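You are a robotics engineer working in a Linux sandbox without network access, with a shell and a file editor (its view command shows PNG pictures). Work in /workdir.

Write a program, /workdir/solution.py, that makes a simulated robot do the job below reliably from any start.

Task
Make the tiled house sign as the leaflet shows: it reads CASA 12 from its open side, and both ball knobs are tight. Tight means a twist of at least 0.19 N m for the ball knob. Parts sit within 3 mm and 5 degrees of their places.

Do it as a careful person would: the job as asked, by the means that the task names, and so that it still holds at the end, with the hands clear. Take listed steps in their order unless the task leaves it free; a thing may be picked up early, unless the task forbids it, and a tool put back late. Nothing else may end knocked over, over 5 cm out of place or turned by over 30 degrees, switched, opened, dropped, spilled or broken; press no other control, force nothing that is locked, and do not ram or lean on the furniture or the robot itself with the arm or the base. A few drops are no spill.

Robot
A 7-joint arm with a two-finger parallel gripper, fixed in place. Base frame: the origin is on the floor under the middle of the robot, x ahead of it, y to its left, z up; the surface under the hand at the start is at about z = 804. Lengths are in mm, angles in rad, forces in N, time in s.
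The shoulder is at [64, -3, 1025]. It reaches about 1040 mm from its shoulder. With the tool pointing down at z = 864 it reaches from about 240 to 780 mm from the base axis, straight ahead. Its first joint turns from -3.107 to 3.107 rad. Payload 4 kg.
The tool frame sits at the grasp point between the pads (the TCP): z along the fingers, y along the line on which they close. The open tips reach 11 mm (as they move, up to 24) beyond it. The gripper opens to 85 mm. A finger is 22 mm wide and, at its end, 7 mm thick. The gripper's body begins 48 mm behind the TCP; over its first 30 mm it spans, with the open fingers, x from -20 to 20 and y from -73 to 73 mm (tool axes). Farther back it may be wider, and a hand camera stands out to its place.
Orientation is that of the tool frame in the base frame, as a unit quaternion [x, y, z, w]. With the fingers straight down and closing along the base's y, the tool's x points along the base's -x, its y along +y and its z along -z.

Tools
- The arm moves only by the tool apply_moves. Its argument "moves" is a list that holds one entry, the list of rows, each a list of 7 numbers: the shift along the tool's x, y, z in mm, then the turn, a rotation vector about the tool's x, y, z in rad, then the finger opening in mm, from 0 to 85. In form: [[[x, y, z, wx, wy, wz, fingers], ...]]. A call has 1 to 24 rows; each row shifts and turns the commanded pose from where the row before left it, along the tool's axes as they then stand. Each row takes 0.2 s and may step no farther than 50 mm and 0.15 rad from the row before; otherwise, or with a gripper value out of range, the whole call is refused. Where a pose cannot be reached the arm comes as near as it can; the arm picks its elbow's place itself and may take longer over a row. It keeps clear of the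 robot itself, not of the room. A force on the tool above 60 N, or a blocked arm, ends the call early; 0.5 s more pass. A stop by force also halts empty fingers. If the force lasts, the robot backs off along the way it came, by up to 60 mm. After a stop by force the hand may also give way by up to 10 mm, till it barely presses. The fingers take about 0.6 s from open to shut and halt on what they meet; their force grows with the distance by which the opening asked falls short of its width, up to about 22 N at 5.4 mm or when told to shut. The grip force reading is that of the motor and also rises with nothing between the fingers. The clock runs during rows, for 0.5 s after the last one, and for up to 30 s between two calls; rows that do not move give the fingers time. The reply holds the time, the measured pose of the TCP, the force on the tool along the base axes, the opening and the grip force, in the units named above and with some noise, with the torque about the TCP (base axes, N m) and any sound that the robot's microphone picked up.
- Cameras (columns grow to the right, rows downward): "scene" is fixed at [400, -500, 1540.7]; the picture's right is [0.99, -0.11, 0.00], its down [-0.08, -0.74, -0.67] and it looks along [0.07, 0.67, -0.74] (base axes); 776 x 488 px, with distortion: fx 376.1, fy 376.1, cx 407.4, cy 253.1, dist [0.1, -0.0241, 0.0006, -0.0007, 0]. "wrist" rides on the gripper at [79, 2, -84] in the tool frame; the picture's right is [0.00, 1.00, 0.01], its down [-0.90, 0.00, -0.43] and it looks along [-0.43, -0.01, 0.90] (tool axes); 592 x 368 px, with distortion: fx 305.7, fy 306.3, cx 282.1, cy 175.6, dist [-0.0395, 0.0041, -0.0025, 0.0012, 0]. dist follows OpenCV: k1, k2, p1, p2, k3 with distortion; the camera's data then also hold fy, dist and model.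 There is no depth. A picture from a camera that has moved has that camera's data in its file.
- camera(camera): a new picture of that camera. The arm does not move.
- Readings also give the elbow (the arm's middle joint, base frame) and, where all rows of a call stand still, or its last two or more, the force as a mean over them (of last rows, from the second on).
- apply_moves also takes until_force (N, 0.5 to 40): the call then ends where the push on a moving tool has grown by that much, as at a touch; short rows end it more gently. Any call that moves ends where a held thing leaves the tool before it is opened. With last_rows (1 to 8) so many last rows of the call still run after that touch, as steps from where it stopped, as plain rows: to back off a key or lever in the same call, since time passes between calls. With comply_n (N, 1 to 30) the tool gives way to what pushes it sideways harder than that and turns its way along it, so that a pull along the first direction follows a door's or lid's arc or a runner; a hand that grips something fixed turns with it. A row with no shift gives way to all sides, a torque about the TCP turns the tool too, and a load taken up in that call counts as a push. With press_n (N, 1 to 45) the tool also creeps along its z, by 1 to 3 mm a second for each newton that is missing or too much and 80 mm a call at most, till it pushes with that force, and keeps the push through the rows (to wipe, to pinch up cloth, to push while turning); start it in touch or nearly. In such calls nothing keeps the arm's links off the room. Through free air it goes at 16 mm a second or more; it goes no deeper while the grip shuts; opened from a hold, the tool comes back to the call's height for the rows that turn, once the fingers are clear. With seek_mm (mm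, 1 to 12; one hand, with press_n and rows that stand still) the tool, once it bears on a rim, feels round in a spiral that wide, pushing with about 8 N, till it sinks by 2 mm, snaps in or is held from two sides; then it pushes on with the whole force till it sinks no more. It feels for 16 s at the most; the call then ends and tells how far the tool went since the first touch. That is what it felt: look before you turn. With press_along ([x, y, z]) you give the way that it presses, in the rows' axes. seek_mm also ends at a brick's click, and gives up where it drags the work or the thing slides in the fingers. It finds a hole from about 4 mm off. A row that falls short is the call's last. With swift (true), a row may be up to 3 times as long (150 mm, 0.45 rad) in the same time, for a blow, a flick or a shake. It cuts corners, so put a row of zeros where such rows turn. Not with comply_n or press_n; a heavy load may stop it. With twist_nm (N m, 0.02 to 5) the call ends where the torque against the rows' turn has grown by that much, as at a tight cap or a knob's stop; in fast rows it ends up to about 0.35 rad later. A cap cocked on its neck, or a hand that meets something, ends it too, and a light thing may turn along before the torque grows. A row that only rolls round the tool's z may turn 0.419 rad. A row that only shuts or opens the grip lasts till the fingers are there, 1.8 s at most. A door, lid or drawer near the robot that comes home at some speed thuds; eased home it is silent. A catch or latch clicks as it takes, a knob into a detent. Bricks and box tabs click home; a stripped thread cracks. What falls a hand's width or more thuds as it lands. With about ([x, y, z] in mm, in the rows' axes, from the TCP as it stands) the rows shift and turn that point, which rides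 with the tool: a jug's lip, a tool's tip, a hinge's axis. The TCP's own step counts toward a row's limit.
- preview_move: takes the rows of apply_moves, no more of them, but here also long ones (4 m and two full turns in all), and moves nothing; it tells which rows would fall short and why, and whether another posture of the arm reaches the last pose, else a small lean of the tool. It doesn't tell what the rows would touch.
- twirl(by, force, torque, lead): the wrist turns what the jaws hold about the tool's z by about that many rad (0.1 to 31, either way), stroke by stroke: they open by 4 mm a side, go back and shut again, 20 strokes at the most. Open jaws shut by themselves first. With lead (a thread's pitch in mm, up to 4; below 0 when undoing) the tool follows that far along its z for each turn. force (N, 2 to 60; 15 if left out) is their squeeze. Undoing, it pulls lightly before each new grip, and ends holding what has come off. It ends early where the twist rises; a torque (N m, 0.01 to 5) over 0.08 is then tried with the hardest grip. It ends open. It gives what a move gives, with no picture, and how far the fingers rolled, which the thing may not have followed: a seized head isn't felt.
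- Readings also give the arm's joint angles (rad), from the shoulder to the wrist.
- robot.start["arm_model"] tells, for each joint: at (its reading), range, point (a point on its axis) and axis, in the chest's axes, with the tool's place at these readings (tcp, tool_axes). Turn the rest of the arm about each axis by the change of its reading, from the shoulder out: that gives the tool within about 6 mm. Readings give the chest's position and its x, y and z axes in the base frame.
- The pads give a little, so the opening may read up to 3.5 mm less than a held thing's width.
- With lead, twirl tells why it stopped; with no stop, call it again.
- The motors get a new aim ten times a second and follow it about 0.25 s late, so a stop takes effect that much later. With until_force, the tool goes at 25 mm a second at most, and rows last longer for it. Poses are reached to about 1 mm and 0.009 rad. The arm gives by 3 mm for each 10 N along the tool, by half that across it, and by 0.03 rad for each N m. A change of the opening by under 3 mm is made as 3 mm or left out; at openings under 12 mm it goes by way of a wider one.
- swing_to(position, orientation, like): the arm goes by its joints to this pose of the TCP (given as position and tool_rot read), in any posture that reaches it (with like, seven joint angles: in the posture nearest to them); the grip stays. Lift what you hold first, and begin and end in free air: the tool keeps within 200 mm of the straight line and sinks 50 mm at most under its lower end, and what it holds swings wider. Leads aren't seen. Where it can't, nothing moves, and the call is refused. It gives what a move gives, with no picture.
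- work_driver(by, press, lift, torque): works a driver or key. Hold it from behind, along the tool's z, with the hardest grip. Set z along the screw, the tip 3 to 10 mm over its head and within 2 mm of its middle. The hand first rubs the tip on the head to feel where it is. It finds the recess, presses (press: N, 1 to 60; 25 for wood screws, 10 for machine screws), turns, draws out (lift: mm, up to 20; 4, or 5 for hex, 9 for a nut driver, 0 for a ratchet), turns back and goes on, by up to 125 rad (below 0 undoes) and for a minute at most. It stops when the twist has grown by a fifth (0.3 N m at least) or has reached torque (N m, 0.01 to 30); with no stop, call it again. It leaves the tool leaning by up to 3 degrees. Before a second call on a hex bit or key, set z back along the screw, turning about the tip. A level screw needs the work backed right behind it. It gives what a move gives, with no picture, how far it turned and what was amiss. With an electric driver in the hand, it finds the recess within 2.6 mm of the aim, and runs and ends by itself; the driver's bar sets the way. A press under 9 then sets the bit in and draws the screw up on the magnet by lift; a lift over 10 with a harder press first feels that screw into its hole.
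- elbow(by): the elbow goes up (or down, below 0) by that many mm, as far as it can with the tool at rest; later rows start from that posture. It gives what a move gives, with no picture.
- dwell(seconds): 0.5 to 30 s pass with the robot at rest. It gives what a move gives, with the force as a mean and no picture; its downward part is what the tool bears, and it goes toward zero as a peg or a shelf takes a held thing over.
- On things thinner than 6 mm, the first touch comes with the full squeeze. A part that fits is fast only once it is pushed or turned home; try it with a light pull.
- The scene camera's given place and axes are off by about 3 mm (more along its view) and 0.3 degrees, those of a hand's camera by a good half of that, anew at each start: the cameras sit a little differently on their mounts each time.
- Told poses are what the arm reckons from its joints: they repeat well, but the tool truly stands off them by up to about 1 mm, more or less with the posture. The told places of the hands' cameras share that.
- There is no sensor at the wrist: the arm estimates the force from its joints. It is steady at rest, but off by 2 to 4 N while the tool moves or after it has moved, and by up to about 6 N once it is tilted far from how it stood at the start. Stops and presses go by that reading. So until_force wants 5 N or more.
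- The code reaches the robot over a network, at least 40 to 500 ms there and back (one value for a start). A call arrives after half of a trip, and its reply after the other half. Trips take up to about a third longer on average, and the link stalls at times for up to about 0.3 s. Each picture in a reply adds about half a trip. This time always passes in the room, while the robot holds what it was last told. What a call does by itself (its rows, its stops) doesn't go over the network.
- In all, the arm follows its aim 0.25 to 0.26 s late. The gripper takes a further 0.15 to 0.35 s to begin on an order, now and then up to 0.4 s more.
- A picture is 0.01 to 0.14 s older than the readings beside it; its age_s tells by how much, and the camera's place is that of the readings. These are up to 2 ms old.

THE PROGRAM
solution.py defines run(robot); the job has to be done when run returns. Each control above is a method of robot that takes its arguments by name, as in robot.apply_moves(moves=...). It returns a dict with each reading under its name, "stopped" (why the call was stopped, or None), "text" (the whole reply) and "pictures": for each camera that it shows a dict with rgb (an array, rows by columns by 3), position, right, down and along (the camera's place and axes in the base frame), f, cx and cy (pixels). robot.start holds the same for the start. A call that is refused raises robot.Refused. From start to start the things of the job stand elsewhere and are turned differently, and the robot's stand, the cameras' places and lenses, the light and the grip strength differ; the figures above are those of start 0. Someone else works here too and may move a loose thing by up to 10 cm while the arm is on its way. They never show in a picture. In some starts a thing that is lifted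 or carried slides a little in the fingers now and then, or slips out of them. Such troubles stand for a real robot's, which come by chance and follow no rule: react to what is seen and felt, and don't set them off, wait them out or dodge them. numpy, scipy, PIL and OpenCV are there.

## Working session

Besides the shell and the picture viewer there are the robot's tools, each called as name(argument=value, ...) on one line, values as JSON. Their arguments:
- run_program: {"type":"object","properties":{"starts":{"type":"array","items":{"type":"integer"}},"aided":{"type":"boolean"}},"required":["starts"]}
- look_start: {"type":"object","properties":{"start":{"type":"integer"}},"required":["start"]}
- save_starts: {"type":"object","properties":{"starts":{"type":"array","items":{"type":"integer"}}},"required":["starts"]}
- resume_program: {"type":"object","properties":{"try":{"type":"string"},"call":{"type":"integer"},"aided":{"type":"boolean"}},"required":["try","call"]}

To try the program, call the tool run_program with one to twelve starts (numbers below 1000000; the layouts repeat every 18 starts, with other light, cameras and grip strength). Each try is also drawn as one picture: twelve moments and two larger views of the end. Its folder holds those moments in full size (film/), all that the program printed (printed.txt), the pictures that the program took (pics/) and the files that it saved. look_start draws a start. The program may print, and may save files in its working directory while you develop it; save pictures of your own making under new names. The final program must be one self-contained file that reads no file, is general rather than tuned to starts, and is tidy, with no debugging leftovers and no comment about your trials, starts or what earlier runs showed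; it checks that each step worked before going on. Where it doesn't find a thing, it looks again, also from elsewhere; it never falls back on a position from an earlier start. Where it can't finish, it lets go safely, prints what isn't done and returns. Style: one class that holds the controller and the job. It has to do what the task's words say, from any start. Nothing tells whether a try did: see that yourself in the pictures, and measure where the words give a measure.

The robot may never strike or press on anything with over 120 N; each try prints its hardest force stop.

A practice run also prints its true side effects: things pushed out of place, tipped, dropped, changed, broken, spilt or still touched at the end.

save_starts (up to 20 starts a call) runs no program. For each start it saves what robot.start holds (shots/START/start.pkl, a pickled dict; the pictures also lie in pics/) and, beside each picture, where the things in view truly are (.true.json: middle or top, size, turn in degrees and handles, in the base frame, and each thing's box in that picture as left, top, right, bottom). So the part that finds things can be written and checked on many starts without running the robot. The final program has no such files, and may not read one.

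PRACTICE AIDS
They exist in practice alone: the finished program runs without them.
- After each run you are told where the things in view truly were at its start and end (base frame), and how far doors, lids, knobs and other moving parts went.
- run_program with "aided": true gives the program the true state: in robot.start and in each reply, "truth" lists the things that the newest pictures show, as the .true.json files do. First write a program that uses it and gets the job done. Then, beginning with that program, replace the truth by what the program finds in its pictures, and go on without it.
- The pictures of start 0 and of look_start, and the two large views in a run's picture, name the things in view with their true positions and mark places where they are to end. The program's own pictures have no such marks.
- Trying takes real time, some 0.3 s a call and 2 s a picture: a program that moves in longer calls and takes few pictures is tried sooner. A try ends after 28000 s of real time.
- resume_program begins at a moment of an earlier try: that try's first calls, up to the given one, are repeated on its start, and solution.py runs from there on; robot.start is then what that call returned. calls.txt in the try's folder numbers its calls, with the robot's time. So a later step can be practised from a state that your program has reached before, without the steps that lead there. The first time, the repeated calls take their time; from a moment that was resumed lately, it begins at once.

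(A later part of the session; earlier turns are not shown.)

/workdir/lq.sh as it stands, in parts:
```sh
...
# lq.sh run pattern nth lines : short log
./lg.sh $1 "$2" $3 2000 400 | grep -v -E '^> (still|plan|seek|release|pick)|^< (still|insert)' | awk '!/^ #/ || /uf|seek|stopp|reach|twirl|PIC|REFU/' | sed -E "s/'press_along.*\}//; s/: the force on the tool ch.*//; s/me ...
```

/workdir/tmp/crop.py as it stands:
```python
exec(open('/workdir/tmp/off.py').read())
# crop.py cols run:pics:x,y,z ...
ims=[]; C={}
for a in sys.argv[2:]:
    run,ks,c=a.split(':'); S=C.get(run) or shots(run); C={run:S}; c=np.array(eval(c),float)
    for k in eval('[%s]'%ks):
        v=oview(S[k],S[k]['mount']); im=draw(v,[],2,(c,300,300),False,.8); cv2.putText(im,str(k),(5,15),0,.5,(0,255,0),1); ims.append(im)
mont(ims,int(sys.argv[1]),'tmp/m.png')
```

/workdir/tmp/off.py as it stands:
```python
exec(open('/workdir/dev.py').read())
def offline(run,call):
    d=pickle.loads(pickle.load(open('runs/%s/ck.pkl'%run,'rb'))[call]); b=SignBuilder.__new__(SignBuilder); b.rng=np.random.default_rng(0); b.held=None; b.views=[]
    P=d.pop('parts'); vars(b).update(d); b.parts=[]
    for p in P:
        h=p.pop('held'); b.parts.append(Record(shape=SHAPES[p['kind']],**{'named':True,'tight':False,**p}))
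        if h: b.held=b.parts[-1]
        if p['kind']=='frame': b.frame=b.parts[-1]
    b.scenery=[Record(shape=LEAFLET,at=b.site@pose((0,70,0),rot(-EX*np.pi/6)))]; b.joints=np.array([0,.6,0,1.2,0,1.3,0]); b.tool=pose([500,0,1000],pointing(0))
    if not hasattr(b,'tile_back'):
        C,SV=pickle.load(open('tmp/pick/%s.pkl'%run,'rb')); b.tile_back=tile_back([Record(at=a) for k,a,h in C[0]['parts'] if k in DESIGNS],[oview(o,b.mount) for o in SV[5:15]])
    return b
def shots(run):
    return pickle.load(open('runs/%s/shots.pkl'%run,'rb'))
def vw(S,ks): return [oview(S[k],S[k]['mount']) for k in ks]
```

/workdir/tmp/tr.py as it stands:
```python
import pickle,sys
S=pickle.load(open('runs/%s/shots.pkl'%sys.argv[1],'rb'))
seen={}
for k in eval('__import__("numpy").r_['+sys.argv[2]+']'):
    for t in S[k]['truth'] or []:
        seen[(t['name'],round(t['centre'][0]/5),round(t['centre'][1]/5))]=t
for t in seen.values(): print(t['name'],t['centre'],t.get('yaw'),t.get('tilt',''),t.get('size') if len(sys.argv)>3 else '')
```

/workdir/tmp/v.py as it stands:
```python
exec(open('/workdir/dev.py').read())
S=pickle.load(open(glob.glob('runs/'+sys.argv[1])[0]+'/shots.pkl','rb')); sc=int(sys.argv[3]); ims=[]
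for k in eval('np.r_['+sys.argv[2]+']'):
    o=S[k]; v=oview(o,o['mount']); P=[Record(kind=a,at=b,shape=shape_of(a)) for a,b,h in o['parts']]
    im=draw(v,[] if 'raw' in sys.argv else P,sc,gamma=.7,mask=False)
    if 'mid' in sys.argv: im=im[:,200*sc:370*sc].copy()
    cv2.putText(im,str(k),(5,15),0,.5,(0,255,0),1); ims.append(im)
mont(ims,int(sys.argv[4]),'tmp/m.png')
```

run_program(starts=[20,23,25,29,31,35], aided=true)

```text
start 20: the program ran to its end; ended at 2672 s after 1423 calls; force stops 0; side effects: none; picture: runs/029_start20/film.png
truly, at the start (base frame, mm): sign frame middle [654.0, 73.0, 849.0], turned 85.0 degrees; letter s tile middle [618.0, 373.0, 844.0], turned 87.0 degrees; lemon tile middle [533.0, -231.0, 844.0], turned -81.0 degrees; number one tile middle [634.0, -182.0, 844.0], turned -97.0 degrees; letter a tile middle [630.0, -255.0, 844.0], turned -82.0 degrees; flower tile middle [525.0, 421.0, 844.0], turned 94.0 degrees; pillar middle [471.0, 506.0, 845.0], turned 5.0 degrees; letter a tile middle [530.0, 507.0, 844.0], turned 91.0 degrees; number two tile middle [626.0, 504.0, 844.0], turned 87.0 degrees; lemon tile middle [624.0, -310.0, 844.0], turned 84.0 degrees; letter c tile middle [602.0, 426.0, 844.0], turned -114.0 degrees; pillar middle [453.0, -253.0, 845.0], turned -131.0 degrees; top rail middle [463.0, 86.0, 838.0], turned 98.0 degrees; ball knob middle [534.0, 343.0, 813.0], turned -157.0 degrees; ball knob middle [407.0, -288.0, 811.0], turned 153.0 degrees; rail rest middle [454.0, 93.0, 808.0], turned -87.0 degrees
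truly, at the end (base frame, mm): sign frame middle [646.0, 72.0, 849.0], turned 85.0 degrees; letter s tile middle [643.0, 33.0, 842.0], turned 85.0 degrees; lemon tile middle [632.0, -84.0, 842.0], turned 85.0 degrees; number one tile middle [653.0, 150.0, 842.0], turned 85.0 degrees; letter a tile middle [607.0, -255.0, 818.0], turned 10.0 degrees; flower tile middle [650.0, 110.0, 842.0], turned 85.0 degrees; pillar middle [664.0, 267.0, 843.0], turned 60.0 degrees; letter a tile middle [639.0, -5.0, 842.0], turned 85.0 degrees; number two tile middle [657.0, 188.0, 842.0], turned 85.0 degrees; lemon tile middle [660.0, 227.0, 842.0], turned 85.0 degrees; letter c tile middle [636.0, -45.0, 842.0], turned 85.0 degrees; pillar middle [629.0, -123.0, 843.0], turned -81.0 degrees; top rail middle [462.0, 83.0, 838.0], turned 99.0 degrees; ball knob middle [701.0, 37.0, 811.0], turned 14.0 degrees; ball knob middle [407.0, -288.0, 811.0], turned 153.0 degrees; rail rest middle [454.0, 93.0, 808.0], turned -87.0 degrees
C: the part slipped out of the fingers x1; C: it is no longer where it was x1; A: the part slipped out of the fingers x1; A: it is no longer where it was x1; S: the part slipped out of the fingers x1; S: it is no longer where it was x1; A: the hand cannot get at it x16; FAILED A x1; pillar: the part slipped out of the fing x1; pillar: it is no longer where it was x1; rail: the part slipped out of the finger x1; rail: it is no longer where it was x1; rail: the frame is nowhere to be seen x10; rail: it did not go in x1; FAILED rail x1; knob: the part slipped out of the finger x2; knob: it is no longer where it was x6; knob: the hand cannot get at it x2; FAILED knob x1

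start 23: the program ran to its end; ended at 1763 s after 812 calls; force stops 0; side effects: none; picture: runs/029_start23/film.png
truly, at the start (base frame, mm): sign frame middle [656.0, 0.0, 844.0], turned -89.0 degrees; letter s tile middle [593.0, -393.0, 839.0], turned 80.0 degrees; lemon tile middle [515.0, -257.0, 839.0], turned 81.0 degrees; number one tile middle [604.0, 320.0, 839.0], turned 73.0 degrees; letter a tile middle [596.0, -321.0, 839.0], turned 72.0 degrees; flower tile middle [609.0, -256.0, 839.0], turned 86.0 degrees; pillar middle [475.0, 417.0, 840.0], turned 15.0 degrees; letter a tile middle [531.0, 404.0, 839.0], turned -103.0 degrees; number two tile middle [562.0, 455.0, 839.0], turned 80.0 degrees; lemon tile middle [617.0, 456.0, 839.0], turned 66.0 degrees; letter c tile middle [606.0, 377.0, 839.0], turned 92.0 degrees; pillar middle [478.0, -259.0, 840.0], turned -128.0 degrees; top rail middle [460.0, 21.0, 815.0], turned -80.0 degrees; ball knob middle [453.0, 334.0, 814.0], turned 1.0 degrees; ball knob middle [567.0, -452.0, 806.0], turned -97.0 degrees
truly, at the end (base frame, mm): sign frame middle [656.0, 0.0, 844.0], turned -89.0 degrees; letter s tile middle [655.0, 39.0, 837.0], turned -89.0 degrees; lemon tile middle [659.0, -156.0, 837.0], turned -89.0 degrees; number one tile middle [657.0, -78.0, 837.0], turned -89.0 degrees; letter a tile middle [655.0, 0.0, 837.0], turned -89.0 degrees; flower tile middle [656.0, -39.0, 837.0], turned -89.0 degrees; pillar middle [652.0, 196.0, 838.0], turned -41.0 degrees; letter a tile middle [654.0, 78.0, 837.0], turned -89.0 degrees; number two tile middle [658.0, -117.0, 837.0], turned -89.0 degrees; lemon tile middle [653.0, 156.0, 837.0], turned -89.0 degrees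; letter c tile middle [654.0, 117.0, 837.0], turned -89.0 degrees; pillar middle [660.0, -196.0, 838.0], turned -56.0 degrees; top rail middle [656.0, 0.0, 897.0], turned -89.0 degrees; ball knob middle [652.0, 196.0, 900.0], turned 12.0 degrees; ball knob middle [659.0, -196.0, 900.0], turned -156.0 degrees; right tile rack middle [536.0, -325.0, 809.0], turned -94.0 degrees
truly, parts that move: calculator one key slides from 0 (shut) to 2 (open) mm: -0 at the start, -0 to -0 on the way, -0 at the end
A: the part slipped out of the fingers x2; A: it is no longer where it was x2; S: the part slipped out of the fingers x1; S: it is no longer where it was x1; pillar: it is not under the hand x1; pillar: the part slipped out of the fing x2; pillar: it is no longer where it was x2; rail: the hand cannot get at it x1; knob: the part slipped out of the finger x1; knob: it is no longer where it was x1

start 25: the program ran to its end; ended at 1886 s after 907 calls; force stops 0; side effects: none; picture: runs/029_start25/film.png
truly, at the start (base frame, mm): sign frame middle [622.0, -11.0, 848.0], turned -89.0 degrees; letter s tile middle [464.0, 390.0, 843.0], turned -92.0 degrees; lemon tile middle [628.0, -404.0, 843.0], turned -90.0 degrees; number one tile middle [628.0, -281.0, 843.0], turned -99.0 degrees; letter a tile middle [600.0, -345.0, 843.0], turned 78.0 degrees; flower tile middle [468.0, 340.0, 843.0], turned 66.0 degrees; pillar middle [406.0, 357.0, 844.0], turned -117.0 degrees; letter a tile middle [573.0, 298.0, 843.0], turned -98.0 degrees; number two tile middle [533.0, -287.0, 843.0], turned -89.0 degrees; lemon tile middle [551.0, 360.0, 843.0], turned -94.0 degrees; letter c tile middle [566.0, 242.0, 843.0], turned -96.0 degrees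; pillar middle [447.0, -302.0, 844.0], turned 5.0 degrees; top rail middle [423.0, -14.0, 837.0], turned 100.0 degrees; ball knob middle [446.0, 243.0, 818.0], turned -45.0 degrees; ball knob middle [439.0, -428.0, 818.0], turned -159.0 degrees; rail rest middle [432.0, -30.0, 807.0], turned -85.0 degrees
truly, at the end (base frame, mm): sign frame middle [619.0, -12.0, 848.0], turned -89.0 degrees; letter s tile middle [619.0, 28.0, 841.0], turned -89.0 degrees; lemon tile middle [622.0, -168.0, 841.0], turned -89.0 degrees; number one tile middle [502.0, 127.0, 801.0], turned -74.0 degrees; letter a tile middle [620.0, -12.0, 841.0], turned -89.0 degrees; flower tile middle [620.0, -50.0, 841.0], turned -89.0 degrees; pillar middle [617.0, 184.0, 842.0], turned -107.0 degrees; letter a tile middle [618.0, 67.0, 841.0], turned -89.0 degrees; number two tile middle [621.0, -128.0, 841.0], turned -89.0 degrees; lemon tile middle [617.0, 145.0, 841.0], turned -89.0 degrees; letter c tile middle [618.0, 106.0, 841.0], turned -89.0 degrees; pillar middle [622.0, -208.0, 842.0], turned 91.0 degrees; top rail middle [620.0, -11.0, 901.0], turned 91.0 degrees; ball knob middle [617.0, 184.0, 904.0], turned -41.0 degrees; ball knob middle [622.0, -208.0, 904.0], turned 58.0 degrees; right tile rack middle [535.0, -353.0, 813.0], turned -89.0 degrees
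1: the part slipped out of the fingers x1; 1: it is no longer where it was x2; 1: the hand cannot get at it x1; 1: it is not under the hand x1; FAILED 1 x1; lemon: the part slipped out of the finge x1; lemon: it is no longer where it was x1

start 29: the program ran to its end; ended at 1767 s after 765 calls; force stops 0; side effects: none; picture: runs/029_start29/film.png
truly, at the start (base frame, mm): sign frame middle [556.0, -3.0, 840.0], turned -97.0 degrees; letter s tile middle [565.0, 397.0, 836.0], turned 98.0 degrees; lemon tile middle [438.0, 327.0, 836.0], turned 97.0 degrees; number one tile middle [495.0, -337.0, 836.0], turned 93.0 degrees; letter a tile middle [441.0, 394.0, 836.0], turned -88.0 degrees; flower tile middle [545.0, 344.0, 836.0], turned 93.0 degrees; pillar middle [370.0, 357.0, 837.0], turned -133.0 degrees; letter a tile middle [506.0, -422.0, 836.0], turned 84.0 degrees; number two tile middle [412.0, -307.0, 836.0], turned -96.0 degrees; lemon tile middle [526.0, 283.0, 836.0], turned -102.0 degrees; letter c tile middle [514.0, -287.0, 836.0], turned -87.0 degrees; pillar middle [347.0, -334.0, 837.0], turned -46.0 degrees; top rail middle [413.0, -4.0, 829.0], turned -74.0 degrees; ball knob middle [378.0, 253.0, 811.0], turned 56.0 degrees; ball knob middle [450.0, -439.0, 811.0], turned -5.0 degrees; rail rest middle [405.0, 17.0, 799.0], turned -73.0 degrees
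truly, at the end (base frame, mm): sign frame middle [555.0, -3.0, 840.0], turned -97.0 degrees; letter s tile middle [560.0, 35.0, 834.0], turned -97.0 degrees; lemon tile middle [537.0, -158.0, 834.0], turned -97.0 degrees; number one tile middle [547.0, -80.0, 834.0], turned -97.0 degrees; letter a tile middle [564.0, 74.0, 834.0], turned -97.0 degrees; flower tile middle [551.0, -42.0, 834.0], turned -97.0 degrees; pillar middle [577.0, 192.0, 835.0], turned -178.0 degrees; letter a tile middle [556.0, -3.0, 834.0], turned -97.0 degrees; number two tile middle [542.0, -119.0, 834.0], turned -97.0 degrees; lemon tile middle [573.0, 151.0, 834.0], turned -97.0 degrees; letter c tile middle [568.0, 113.0, 834.0], turned -97.0 degrees; pillar middle [533.0, -198.0, 835.0], turned 17.0 degrees; top rail middle [556.0, -4.0, 894.0], turned -97.0 degrees; ball knob middle [578.0, 192.0, 897.0], turned -28.0 degrees; ball knob middle [533.0, -198.0, 897.0], turned 28.0 degrees; sign leaflet middle [709.0, -41.0, 923.0], turned -94.0 degrees
flower: the part slipped out of the fing x1; flower: it is no longer where it was x1; 1: the part slipped out of the fingers x1; 1: it is no longer where it was x1; 2: the part slipped out of the fingers x1; 2: it is no longer where it was x1; pillar: the part slipped out of the fing x1; pillar: it is no longer where it was x1; rail: the part slipped out of the finger x1; rail: it is no longer where it was x1

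start 31: the program ran to its end; ended at 3083 s after 1544 calls; force stops 0; side effects: none; picture: runs/029_start31/film.png
truly, at the start (base frame, mm): sign frame middle [584.0, 81.0, 859.0], turned -80.0 degrees; letter s tile middle [611.0, -272.0, 854.0], turned 118.0 degrees; lemon tile middle [424.0, 457.0, 854.0], turned -84.0 degrees; number one tile middle [491.0, 400.0, 854.0], turned 93.0 degrees; letter a tile middle [484.0, 469.0, 854.0], turned 101.0 degrees; flower tile middle [530.0, -219.0, 854.0], turned 119.0 degrees; pillar middle [375.0, 416.0, 855.0], turned -122.0 degrees; letter a tile middle [575.0, -207.0, 854.0], turned 117.0 degrees; number two tile middle [443.0, 395.0, 854.0], turned -81.0 degrees; lemon tile middle [489.0, 340.0, 854.0], turned 93.0 degrees; letter c tile middle [634.0, -327.0, 854.0], turned 120.0 degrees; pillar middle [442.0, -271.0, 855.0], turned -127.0 degrees; top rail middle [374.0, 55.0, 819.0], turned -89.0 degrees; ball knob middle [375.0, 468.0, 829.0], turned -130.0 degrees; ball knob middle [555.0, -326.0, 829.0], turned 46.0 degrees; left tile rack middle [430.0, 391.0, 824.0], turned -84.0 degrees
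truly, at the end (base frame, mm): sign frame middle [584.0, 81.0, 859.0], turned -80.0 degrees; letter s tile middle [578.0, 120.0, 852.0], turned -80.0 degrees; lemon tile middle [612.0, -73.0, 852.0], turned -80.0 degrees; number one tile middle [598.0, 4.0, 852.0], turned -80.0 degrees; letter a tile middle [493.0, 19.0, 812.0], turned -164.0 degrees; flower tile middle [591.0, 43.0, 852.0], turned -80.0 degrees; pillar middle [549.0, 274.0, 853.0], turned -30.0 degrees; letter a tile middle [570.0, 158.0, 852.0], turned -80.0 degrees; number two tile middle [503.0, -136.0, 812.0], turned 80.0 degrees; lemon tile middle [557.0, 235.0, 852.0], turned -80.0 degrees; letter c tile middle [563.0, 196.0, 852.0], turned -80.0 degrees; pillar middle [620.0, -112.0, 853.0], turned -62.0 degrees; top rail middle [374.0, 55.0, 819.0], turned -89.0 degrees; ball knob middle [373.0, 473.0, 829.0], turned -129.0 degrees; ball knob middle [555.0, -326.0, 829.0], turned 46.0 degrees; sign leaflet middle [748.0, 89.0, 941.0], turned -85.0 degrees
truly, parts that move: calculator seven key slides from 0 (shut) to 2 (open) mm: -0 at the start, -0 to -0 on the way, -0 at the end
C: the part slipped out of the fingers x1; C: it is no longer where it was x1; A: the part slipped out of the fingers x1; A: it is no longer where it was x2; A: the fingers did not get hold of it x12; A: what was taken for it cannot be picke x1; FAILED A x1; 1: it is not under the hand x1; 1: the fingers did not get hold of it x9; 1: what was taken for it cannot be picke x1; 1: it is no longer where it was x2; 2: it is no longer where it was x3; 2: the part slipped out of the fingers x1; 2: it is not under the hand x1; FAILED 2 x1; pillar: the part slipped out of the fing x2; pillar: it is no longer where it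 was x2

start 35: the program ran to its end; ended at 2608 s after 973 calls; force stops 0; side effects: none; picture: runs/029_start35/film.png
truly, at the start (base frame, mm): sign frame middle [607.0, 53.0, 859.0], turned -97.0 degrees; letter s tile middle [556.0, 414.0, 855.0], turned 102.0 degrees; lemon tile middle [519.0, -324.0, 855.0], turned 81.0 degrees; number one tile middle [566.0, -263.0, 855.0], turned -107.0 degrees; letter a tile middle [558.0, 485.0, 855.0], turned 83.0 degrees; flower tile middle [634.0, 431.0, 855.0], turned -78.0 degrees; pillar middle [461.0, 451.0, 856.0], turned 27.0 degrees; letter a tile middle [620.0, 496.0, 855.0], turned -77.0 degrees; number two tile middle [511.0, -389.0, 855.0], turned 83.0 degrees; lemon tile middle [503.0, -237.0, 855.0], turned -103.0 degrees; letter c tile middle [632.0, 360.0, 855.0], turned 89.0 degrees; pillar middle [416.0, -257.0, 856.0], turned -30.0 degrees; top rail middle [441.0, 89.0, 838.0], turned 103.0 degrees; ball knob middle [517.0, 397.0, 830.0], turned 142.0 degrees; ball knob middle [594.0, -336.0, 821.0], turned -61.0 degrees; right tile rack middle [471.0, -304.0, 824.0], turned -106.0 degrees
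truly, at the end (base frame, mm): sign frame middle [607.0, 54.0, 859.0], turned -97.0 degrees; letter s tile middle [612.0, 92.0, 853.0], turned -97.0 degrees; lemon tile middle [626.0, 208.0, 853.0], turned -97.0 degrees; number one tile middle [597.0, -24.0, 853.0], turned -97.0 degrees; letter a tile middle [616.0, 130.0, 853.0], turned -97.0 degrees; flower tile middle [602.0, 15.0, 853.0], turned -97.0 degrees; pillar middle [630.0, 248.0, 854.0], turned 26.0 degrees; letter a tile middle [628.0, 465.0, 849.0], turned -95.0 degrees; number two tile middle [592.0, -63.0, 853.0], turned -97.0 degrees; lemon tile middle [588.0, -102.0, 853.0], turned -97.0 degrees; letter c tile middle [621.0, 170.0, 853.0], turned -97.0 degrees; pillar middle [583.0, -141.0, 854.0], turned 45.0 degrees; top rail middle [607.0, 53.0, 913.0], turned 83.0 degrees; ball knob middle [631.0, 248.0, 916.0], turned -74.0 degrees; ball knob middle [583.0, -141.0, 916.0], turned -12.0 degrees; right tile rack middle [471.0, -304.0, 824.0], turned -106.0 degrees
truly, parts that move: calculator clear key slides from 0 (shut) to 2 (open) mm: -0 at the start, -0 to -0 on the way, -0 at the end; postage label printer print button slides from 0 (shut) to 2 (open) mm: -0 at the start, -0 to -0 on the way, -0 at the end; postal scale tare button slides from 0 (shut) to 2 (open) mm: -0 at the start, -0 to -0 on the way, -0 at the end
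lemon: the part slipped out of the finge x1; lemon: it is no longer where it was x1; A: the part slipped out of the fingers x1; A: it is no longer where it was x1; A: it is nowhere to be seen x1; FAILED A x1; flower: it is no longer where it was x2; flower: it is not under the hand x1; flower: the part slipped out of the fing x1; 1: the part slipped out of the fingers x1; 1: it is no longer where it was x1; pillar: the part slipped out of the fing x1; pillar: it is no longer where it was x1; knob: the part slipped out of the finger x3; knob: it is no longer where it was x3; knob: the fingers did not get hold of it x1
```

```bash
cd /workdir
for r in "20 A.\(0" "20 rail" "25 1" "31 A.\(0" "31 1" "31 2" "35 A.\(0"; do set -- $r; echo "== $r"; python3 tmp/story.py 029_start$1 "work_on $2" 7 230; done
```

```text
== 20 A.\(0
 p71. findT 600,-217,817 t89 ! hand cannot get at it
 p73. findT 600,-217,817 t89 ! hand cannot get at it
 p75. findT 600,-217,817 t89 ! hand cannot get at it
 p77. findT 600,-218,817 t89 ! hand cannot get at it
 p79. findT 600,-217,817 t89 ! hand cannot get at it
 p81. findT 600,-217,818 t89 ! hand cannot get at it
 p83. findT 600,-217,817 t89 ! hand cannot get at it
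== 20 rail
 p146. findT 462,85,816 t0 plan((1.5),16,t1) p149. DROP !ped out of the fingers
 p150. Srail,(1.07),[461,85,817],0 findF !no longer where it was
 p155. findT 460,85,819 t0 plan((1.9),16,t1) p158. insert p159. {lemon 636,-84,842 t0} {c 640,-45,842 t0} {pillar 633,-123,843 t0} p161. {pillar 671,267,843 t0} p162. ! is nowhere to be seen
 insert p166. {sign frame 649,71,849 t0} {s 645,33,842 t0} {flower 653,110,842 t0} {a 641,-6,842 t0} p168. {a 607,-255,818 t90} p169. Sframe,(0.65),[662,200,799],0 !it did not go in
 insert p173. STOP#788 {lemon 632,-84,842 t0} {one 653,150,842 t0} {pillar 664,267,843 t0} {two 657,188,842 t0} {lemon 660,227,842 t0} {c 636,-45,842 t0} {pillar 629,-123,843 t0} p175. ! is nowhere to be seen
 set_down
 {top rail 462,85,838 t0} p180. findT 461,84,817 t2 plan((1.5),16,t2) p183. insert p184. ! is nowhere to be seen
== 25 1
 p45. findT 627,-281,805 t0 plan((1.3),16,t0) p46. insert DROP !ped out of the fingers
 {one 530,-158,801 t90} p47. S1,(1.27),[565,-169,801],90 findF !no longer where it was
 p50. findT 566,-168,799 t89 ! hand cannot get at it
 p52. findT 566,-167,798 t87 plan((11.7),16,t3) p54. set_down
 {one 491,126,801 t90} p55. findT 526,134,800 t89 plan((11.6),16,t1) p57. set_down
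 {one 501,127,801 t90} p58. findT 537,136,800 t89 plan((12.0),16,t2) {one 520,34,801 t90} p60. ! is not under the hand
 p61. S1,(1.06),[556,43,801],90 findF !no longer where it was
== 31 A.\(0
 p49. SA,(1.13),[454,458,826],80 p59. findT 453,458,827 t79 plan((10.8),16,t11) p61. set_down
 {a 505,-95,812 t90} p62. findT 469,-103,819 t85 plan((6.1),16,t15) p64. set_down
 p65. {a 493,19,812 t90} p66. SA,(1.17),[483,55,812],90 findF !no longer where it was
 p68. findT 504,-16,812 t90 plan((10.1),16,t65) p70. !did not get hold of it
 p71. findT 504,-17,812 t89 plan((10.3),16,t5) p73. !did not get hold of it
 p74. findT 503,-16,811 t89 plan((11.9),16,t5) p76. !did not get hold of it
 p77. findT 503,-16,811 t89 plan((14.0),16,t1) p79. !did not get hold of it
== 31 1
 p129. findT 486,401,817 t0 plan((1.4),16,t5) p130. ! is not under the hand
 p131. findT 488,402,818 t3 plan((2.4),16,t4) p135. !did not get hold of it
 p136. findT 486,402,814 t6 plan((3.0),16,t6) p140. !did not get hold of it
 p141. findT 488,401,816 t7 plan((3.6),16,t9) p143. !did not get hold of it
 p144. findT 487,402,815 t8 plan((4.7),16,t12) p146. !did not get hold of it
 p147. findT 487,402,813 t9 plan((5.8),8,t10) p149. !did not get hold of it
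 p150. findT 487,402,813 t7 plan((6.6),16,t13) p154. !did not get hold of it
== 31 2
 p196. findF !no longer where it was
 p203. S2,(1.17),[459,-126,813],90)] p213. findT 458,-125,813 t89 plan((15.2),8,t5) p215. set_down DROP !ped out of the fingers
 p216. S2,(1.28),[458,-126,812],89 findF !no longer where it was
 p220. findT 458,-126,812 t89 plan((14.7),8,t1) p222. set_down
 {two 484,-140,812 t90} p223. findT 521,-148,813 t90 plan((11.8),16,t1) p225. set_down
 {two 504,-136,812 t90} p226. findT 541,-145,812 t89 plan((11.8),16,t1) {two 518,-69,812 t90} p228. ! is not under the hand
 p229. S2,(1.29),[556,-77,810],88 findF !no longer where it was
== 35 A.\(0
 p44. findT 620,496,817 t0 plan((2.0),16,t25) p45. insert STOP#228 !ped out of the fingers
 {flower 637,420,858 t22} {a 624,477,853 t54} p46. findF !no longer where it was
 p54. Slemon,(1.26),[523,-73,809],0)] Slemon,(0.79),[515,-78,884],8)] p64. ! is nowhere to be seen !PRINT FAILED A
```

```bash
cd /workdir && sed -n '/#220 /,/#229 /p' runs/029_start35/log.txt | sed -E 's/ Mz [^ ]*//; s/; the comm.*//' | cut -c1-190; sed -n '/PIC 129/,/PIC 136/p' runs/029_start31/log.txt | grep -v '^>' | sed -E 's/ Mz [^ ]*//; s/: the force on.*//; s/q3,7 [^ ]* [^ ]*//' | cut -c1-150; python3 tmp/tr.py 029_start31 129,131,136 | cut -c1-400; python3 tmp/crop.py 4 029_start31:129,130,135,136:488,400,860 029_start35:46,47,48,49:624,470,850
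```

```text
  #220 516.1 apply 2 {'until_force': 18.0} [620.7, 491.8, 928.7] F [-3.2, 0.1, 0.3] gap 23.6 q3,7 -0.25 -1.939
  #221 517.3 swing   [620.5, 491.8, 930.0] F [-2.8, -0.1, 0.0] gap 23.6 q3,7 -0.25 -1.939
  #223 PIC 45
> still_there A  call 223
    fit tile 0.71 [0.23 0.17 0.11] [-0.1  0.6 11.5]
< still_there 0.0s True
    fit tile 0.60 [-0.04  0.01 -0.18] [-0.   0.5 -0.6]
  #224 520.6 swing   [621.9, 491.7, 929.9] F [-2.5, -0.4, -1.0] gap 23.6 q3,7 -0.255 -1.932
  #225 523.1 apply 8 {'until_force': 6.0} [622.0, 491.8, 893.2] F [-1.8, -1.1, 1.3] gap 23.6 q3,7 -0.255 -1.902
  #226 524.8 apply 2  [622.0, 491.8, 893.7] F [-1.4, -0.7, 0.9] gap 6.8 q3,7 -0.255 -1.901 mean force: [-1.41, -0.64, 0.91]
  #227 526.8 apply 5 {'until_force': 18.0} [621.5, 492.0, 917.5] F [-1.6, -1.2, 0.5] gap 6.8 q3,7 -0.25 -1.922
> insert A call 227
  #228 528.6 apply 3  [621.1, 491.6, 1013.9] F [-0.7, -1.7, -0.3] gap 0.0 q3,7 -0.244 -1.974 stopped in row 3: the held thing left the tool
! insert RuntimeError('the part slipped out of the fingers') 
! work_on RuntimeError('the part slipped out of the fingers') 
PRINT A: the part slipped out of the fingers
> work_on A (0.0, 0, 6.0) call 228
> find A call 228
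  #229 530.5 apply 2  [621.2, 491.1, 1054.4] F [-2.0, -1.7, 1.0] gap 85.2 q3,7 -0.243 -1.993
  #629 PIC 129
    fit tile 0.54 [-5.04  1.18  0.09] [ 0.2 -0.1 30.8]
< still_there 0.0s True
< find 0.2s True [486.93 401.77 817.32] tilt 0.1 in frame [-332.83  -39.56    8.7 ]
< plan_grasp 0.0s (np.float64(1.4), 16, 'tilt', 5)
  #630 1265.7 apply 13  [487.4, 401.3, 947.3] F [-2.2, 0.5, 1.0] gap 23.0 
  #631 1267.0 apply 2 {'until_force': 18.0} [486.1, 402.8, 929.9] F [-1.6, -0.5, 1.0] gap 23.0 
  #632 1267.9 swing   [487.3, 403.0, 930.4] F [-2.3, -0.5, 1.6] gap 23.0 
  #634 PIC 130
    fit tile 0.20 [ 0.67 -2.96  0.08] [  0.1   0.  -39.3]
< still_there 0.0s False
! pick RuntimeError('it is not under the hand') 
! work_on RuntimeError('it is not under the hand') 
PRINT 1: it is not under the hand
  #635 1271.0 apply 1  [487.2, 402.7, 948.4] F [-1.9, -0.1, -0.6] gap 85.0 
  #636 1273.9 apply 11  [534.2, 382.6, 982.9] F [-2.7, 0.7, 1.3] gap 85.0 
  #638 PIC 131
  #639 1276.8 apply 2  [526.0, 426.0, 983.3] F [-1.9, -0.9, 1.6] gap 85.0 
  #641 PIC 132
    fit tile 0.41 [-0.27  0.25  2.59] [ 14.8 -69.   52.7]
< still_there 0.0s False
  #642 1279.6 apply 3  [586.9, 364.6, 1023.4] F [-3.8, 0.0, -0.7] gap 85.0 
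  #644 PIC 133
  #645 1285.8 apply 20  [410.1, 399.2, 1038.9] F [-1.0, 0.7, 2.3] gap 85.0 
  #647 PIC 134
< still_there 0.0s True
< find 0.6s True [488.09 402.62 818.68] tilt 3.6 in frame [-333.47  -38.26   10.06]
< plan_grasp 0.0s (np.float64(2.4), 16, 'tilt', 4)
  #648 1290.3 swing   [410.3, 399.6, 1038.9] F [-4.0, -1.7, 0.6] gap 85.0 
  #649 1295.8 apply 24  [463.7, 400.3, 971.4] F [-2.2, 0.1, 2.0] gap 23.0 
  #650 1298.2 apply 9  [483.8, 401.7, 946.5] F [-2.7, 0.2, 0.6] gap 23.0 
  #651 1299.5 apply 1 {'until_force': 18.0} [482.9, 400.4, 931.8] F [-3.3, 0.2, 2.7] gap 23.0 
  #652 1300.5 swing   [483.4, 400.8, 931.5] F [-1.9, 0.6, 0.5] gap 23.0 
  #654 PIC 135
  #655 1304.3 apply 8 {'until_force': 6.0} [483.6, 400.6, 895.9] F [-0.4, 0.0, 1.8] gap 23.0 
  #656 1305.8 apply 2  [483.5, 400.7, 896.2] F [-0.4, -0.2, 1.7] gap 0.0  mean force: [-0.44, -0.14, 1.78]
  #657 1307.2 apply 2  [483.5, 400.7, 896.2] F [-0.5, -0.1, 1.7] gap 22.6  mean force: [-0.42, -0.12, 1.78]
  #658 1308.5 apply 3  [482.5, 401.4, 931.7] F [0.1, -0.7, -0.2] gap 22.6 
! pick RuntimeError('the fingers did not get hold of it') 
! work_on RuntimeError('the fingers did not get hold of it') 
PRINT 1: the fingers did not get hold of it
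  #659 1310.3 apply 2  [483.2, 401.9, 967.7] F [-1.4, 0.5, -0.6] gap 84.6 
  #660 1313.5 swing   [482.6, 401.7, 968.5] F [-1.5, 0.4, -1.6] gap 84.6 
  #661 1316.4 apply 11  [530.9, 403.3, 982.6] F [-2.6, 1.1, 1.1] gap 84.6 
  #663 PIC 136
sign frame [584.0, 81.0, 859.0] -80.0 0 
letter s tile [578.0, 120.0, 852.0] -80.0 0 
lemon tile [424.0, 457.0, 854.0] -84.0 0 
number one tile [481.0, 401.0, 838.0] 97.0 83 
letter a tile [493.0, 19.0, 812.0] -164.0 90 
flower tile [591.0, 43.0, 852.0] -80.0 0 
pillar [375.0, 416.0, 855.0] -122.0 0 
letter a tile [570.0, 158.0, 852.0] -80.0 0 
number two tile [420.0, 393.0, 834.0] -83.0 90 
lemon tile [557.0, 235.0, 852.0] -80.0 0 
letter c tile [563.0, 196.0, 852.0] -80.0 0 
pillar [442.0, -271.0, 855.0] -127.0 0 
top rail [374.0, 55.0, 819.0] -89.0 90 
ball knob [375.0, 468.0, 829.0] -130.0 90 
ball knob [555.0, -326.0, 829.0] 46.0 90 
left tile rack [430.0, 391.0, 824.0] -84.0 0 
```

View /workdir/tmp/m.png

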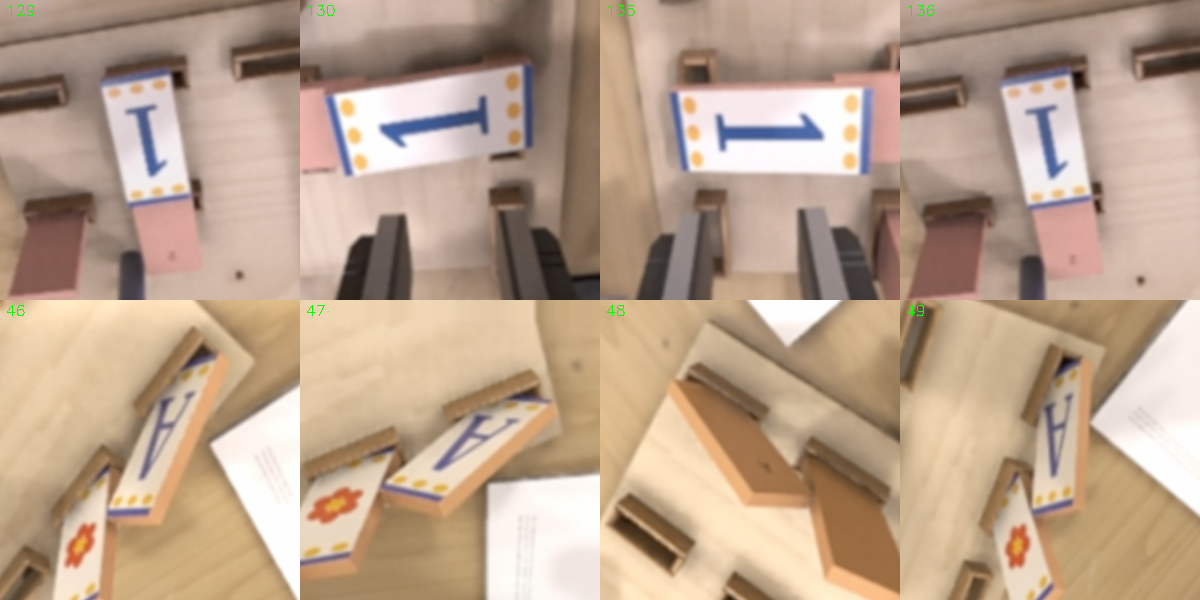

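```bash
cd /workdir && sed -n '/PIC 160/,/PIC 170/p' runs/029_start20/log.txt | grep -E 'fit|seek|until_force.: 6|PRINT|still|stop' | sed -E "s/ Mz [^ ]*//; s/: the force on.*//; s/q3,7 [^ ]* [^ ]*//; s/'press_along.*\}//" | cut -c1-250; grep -B4 "#788 " runs/029_start20/log.txt | cut -c1-250; python3 tmp/v.py 029_start20 160,161,162,163 1 2
```

```text
    fit rail 0.47 [ 0.    0.34 -0.  ] [-3.5  0.  -3.1]
    fit frame 0.79 [ 0.27  0.1  -0.01] [ 0.1 -0.1 -0.3]
  #722 1287.5 apply 5 {'until_force': 6.0} [653.2, 74.0, 917.1] F [-0.4, 0.7, -1.7] gap 20.1 
  #723 1291.0 apply 14 {'until_force': 6.0} [653.3, 73.8, 898.1] F [0.0, 0.0, 2.2] gap 20.1 
  #724 1291.8 apply 1 {'until_force': 6.0} [653.4, 73.8, 898.1] F [-0.1, -0.3, 3.9] gap 19.8 
  #725 1308.6 apply 2 {'press_n': 4.0, 'seek_mm': 3.0,  [651.6, 73.3, 898.3] F [-0.5, 2.7, 2.9] gap 20.1  mean force: [-0.07, -1.05, 0.18] the tool went since the first touch: [-1.9, -0.6, 0.1]
> still_there frame  call 736
    fit frame 0.39 [-2.17 -1.11 -0.05] [  0.    0.1 -11.3]
< still_there 0.1s False
> seek frame    (160, 160) call 742
< seek 6.9s []
PRINT rail: the frame is nowhere to be seen
    fit rail 0.42 [-0.    0.11 -0.  ] [10.6  0.   3.1]
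    fit frame 0.65 [0.19 1.8  0.01] [ 0.   0.  -3.7]
  #753 1349.2 apply 5 {'until_force': 6.0} [651.2, 73.2, 917.1] F [0.0, -0.6, -2.6] gap 20.1 
  #754 1351.4 apply 14 {'until_force': 6.0} [650.8, 73.5, 910.9] F [0.8, -2.5, -3.0] gap 20.1  stopped in row 8
  #755 1354.3 apply 10 {'until_force': 6.0} [651.8, 73.5, 900.4] F [0.2, -1.7, -1.8] gap 20.1  stopped in row 10
  #756 1355.9 apply 3 {'until_force': 6.0} [651.5, 73.3, 900.4] F [0.7, -1.7, -3.2] gap 20.1  stopped in row 3
  #757 1373.1 apply 2 {'press_n': 4.0, 'seek_mm': 3.0,  [649.0, 72.5, 900.5] F [-0.2, -2.2, -0.3] gap 20.1  mean force: [0.32, -0.59, 0.18] the tool went since the first touch: [-3.4, -1.0, 0.0]
  #784 1409.1 swing   [661.9, 200.3, 939.9] F [2.8, 0.3, -3.2] Mz -0.05 gap 20.1 q3,7 -0.185 1.073
  #785 1410.7 apply 5 {'until_force': 6.0} [662.6, 200.8, 920.5] F [0.6, 0.5, 0.6] Mz -0.07 gap 20.1 q3,7 -0.19 1.07
  #786 1427.6 apply 2 {'press_n': 4.0, 'seek_mm': 3.0, 'press_along': [-0.010266084015055054, -0.006529325453066971, 0.9999259849749499]} [664.4, 198.2, 915.1] F [-1.1, -1.1, -2.2] Mz 0.12 gap 20.1 q3,7 -0.197 1.115 mean force: [-0.1, -0.75, 0.6] the
  #787 1444.8 apply 2 {'press_n': 4.0, 'seek_mm': 3.0, 'press_along': [0.0014571511494080324, 0.0013710831556929975, 0.9999979984187508]} [666.7, 200.8, 911.3] F [1.4, -2.6, 1.2] Mz 0.16 gap 20.1 q3,7 -0.211 1.152 mean force: [0.4, -0.93, 0.48] the t
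  #788 1454.2 apply 2 {'press_n': 4.0, 'seek_mm': 3.0, 'press_along': [-0.0028886701714797834, -0.008465964103672053, 0.9999599907178465]} [672.5, 199.4, 903.5] F [-0.3, 0.4, -2.1] Mz -0.16 gap 20.1 q3,7 -0.194 1.114 mean force: [1.34, -1.02, 0.74] t
```

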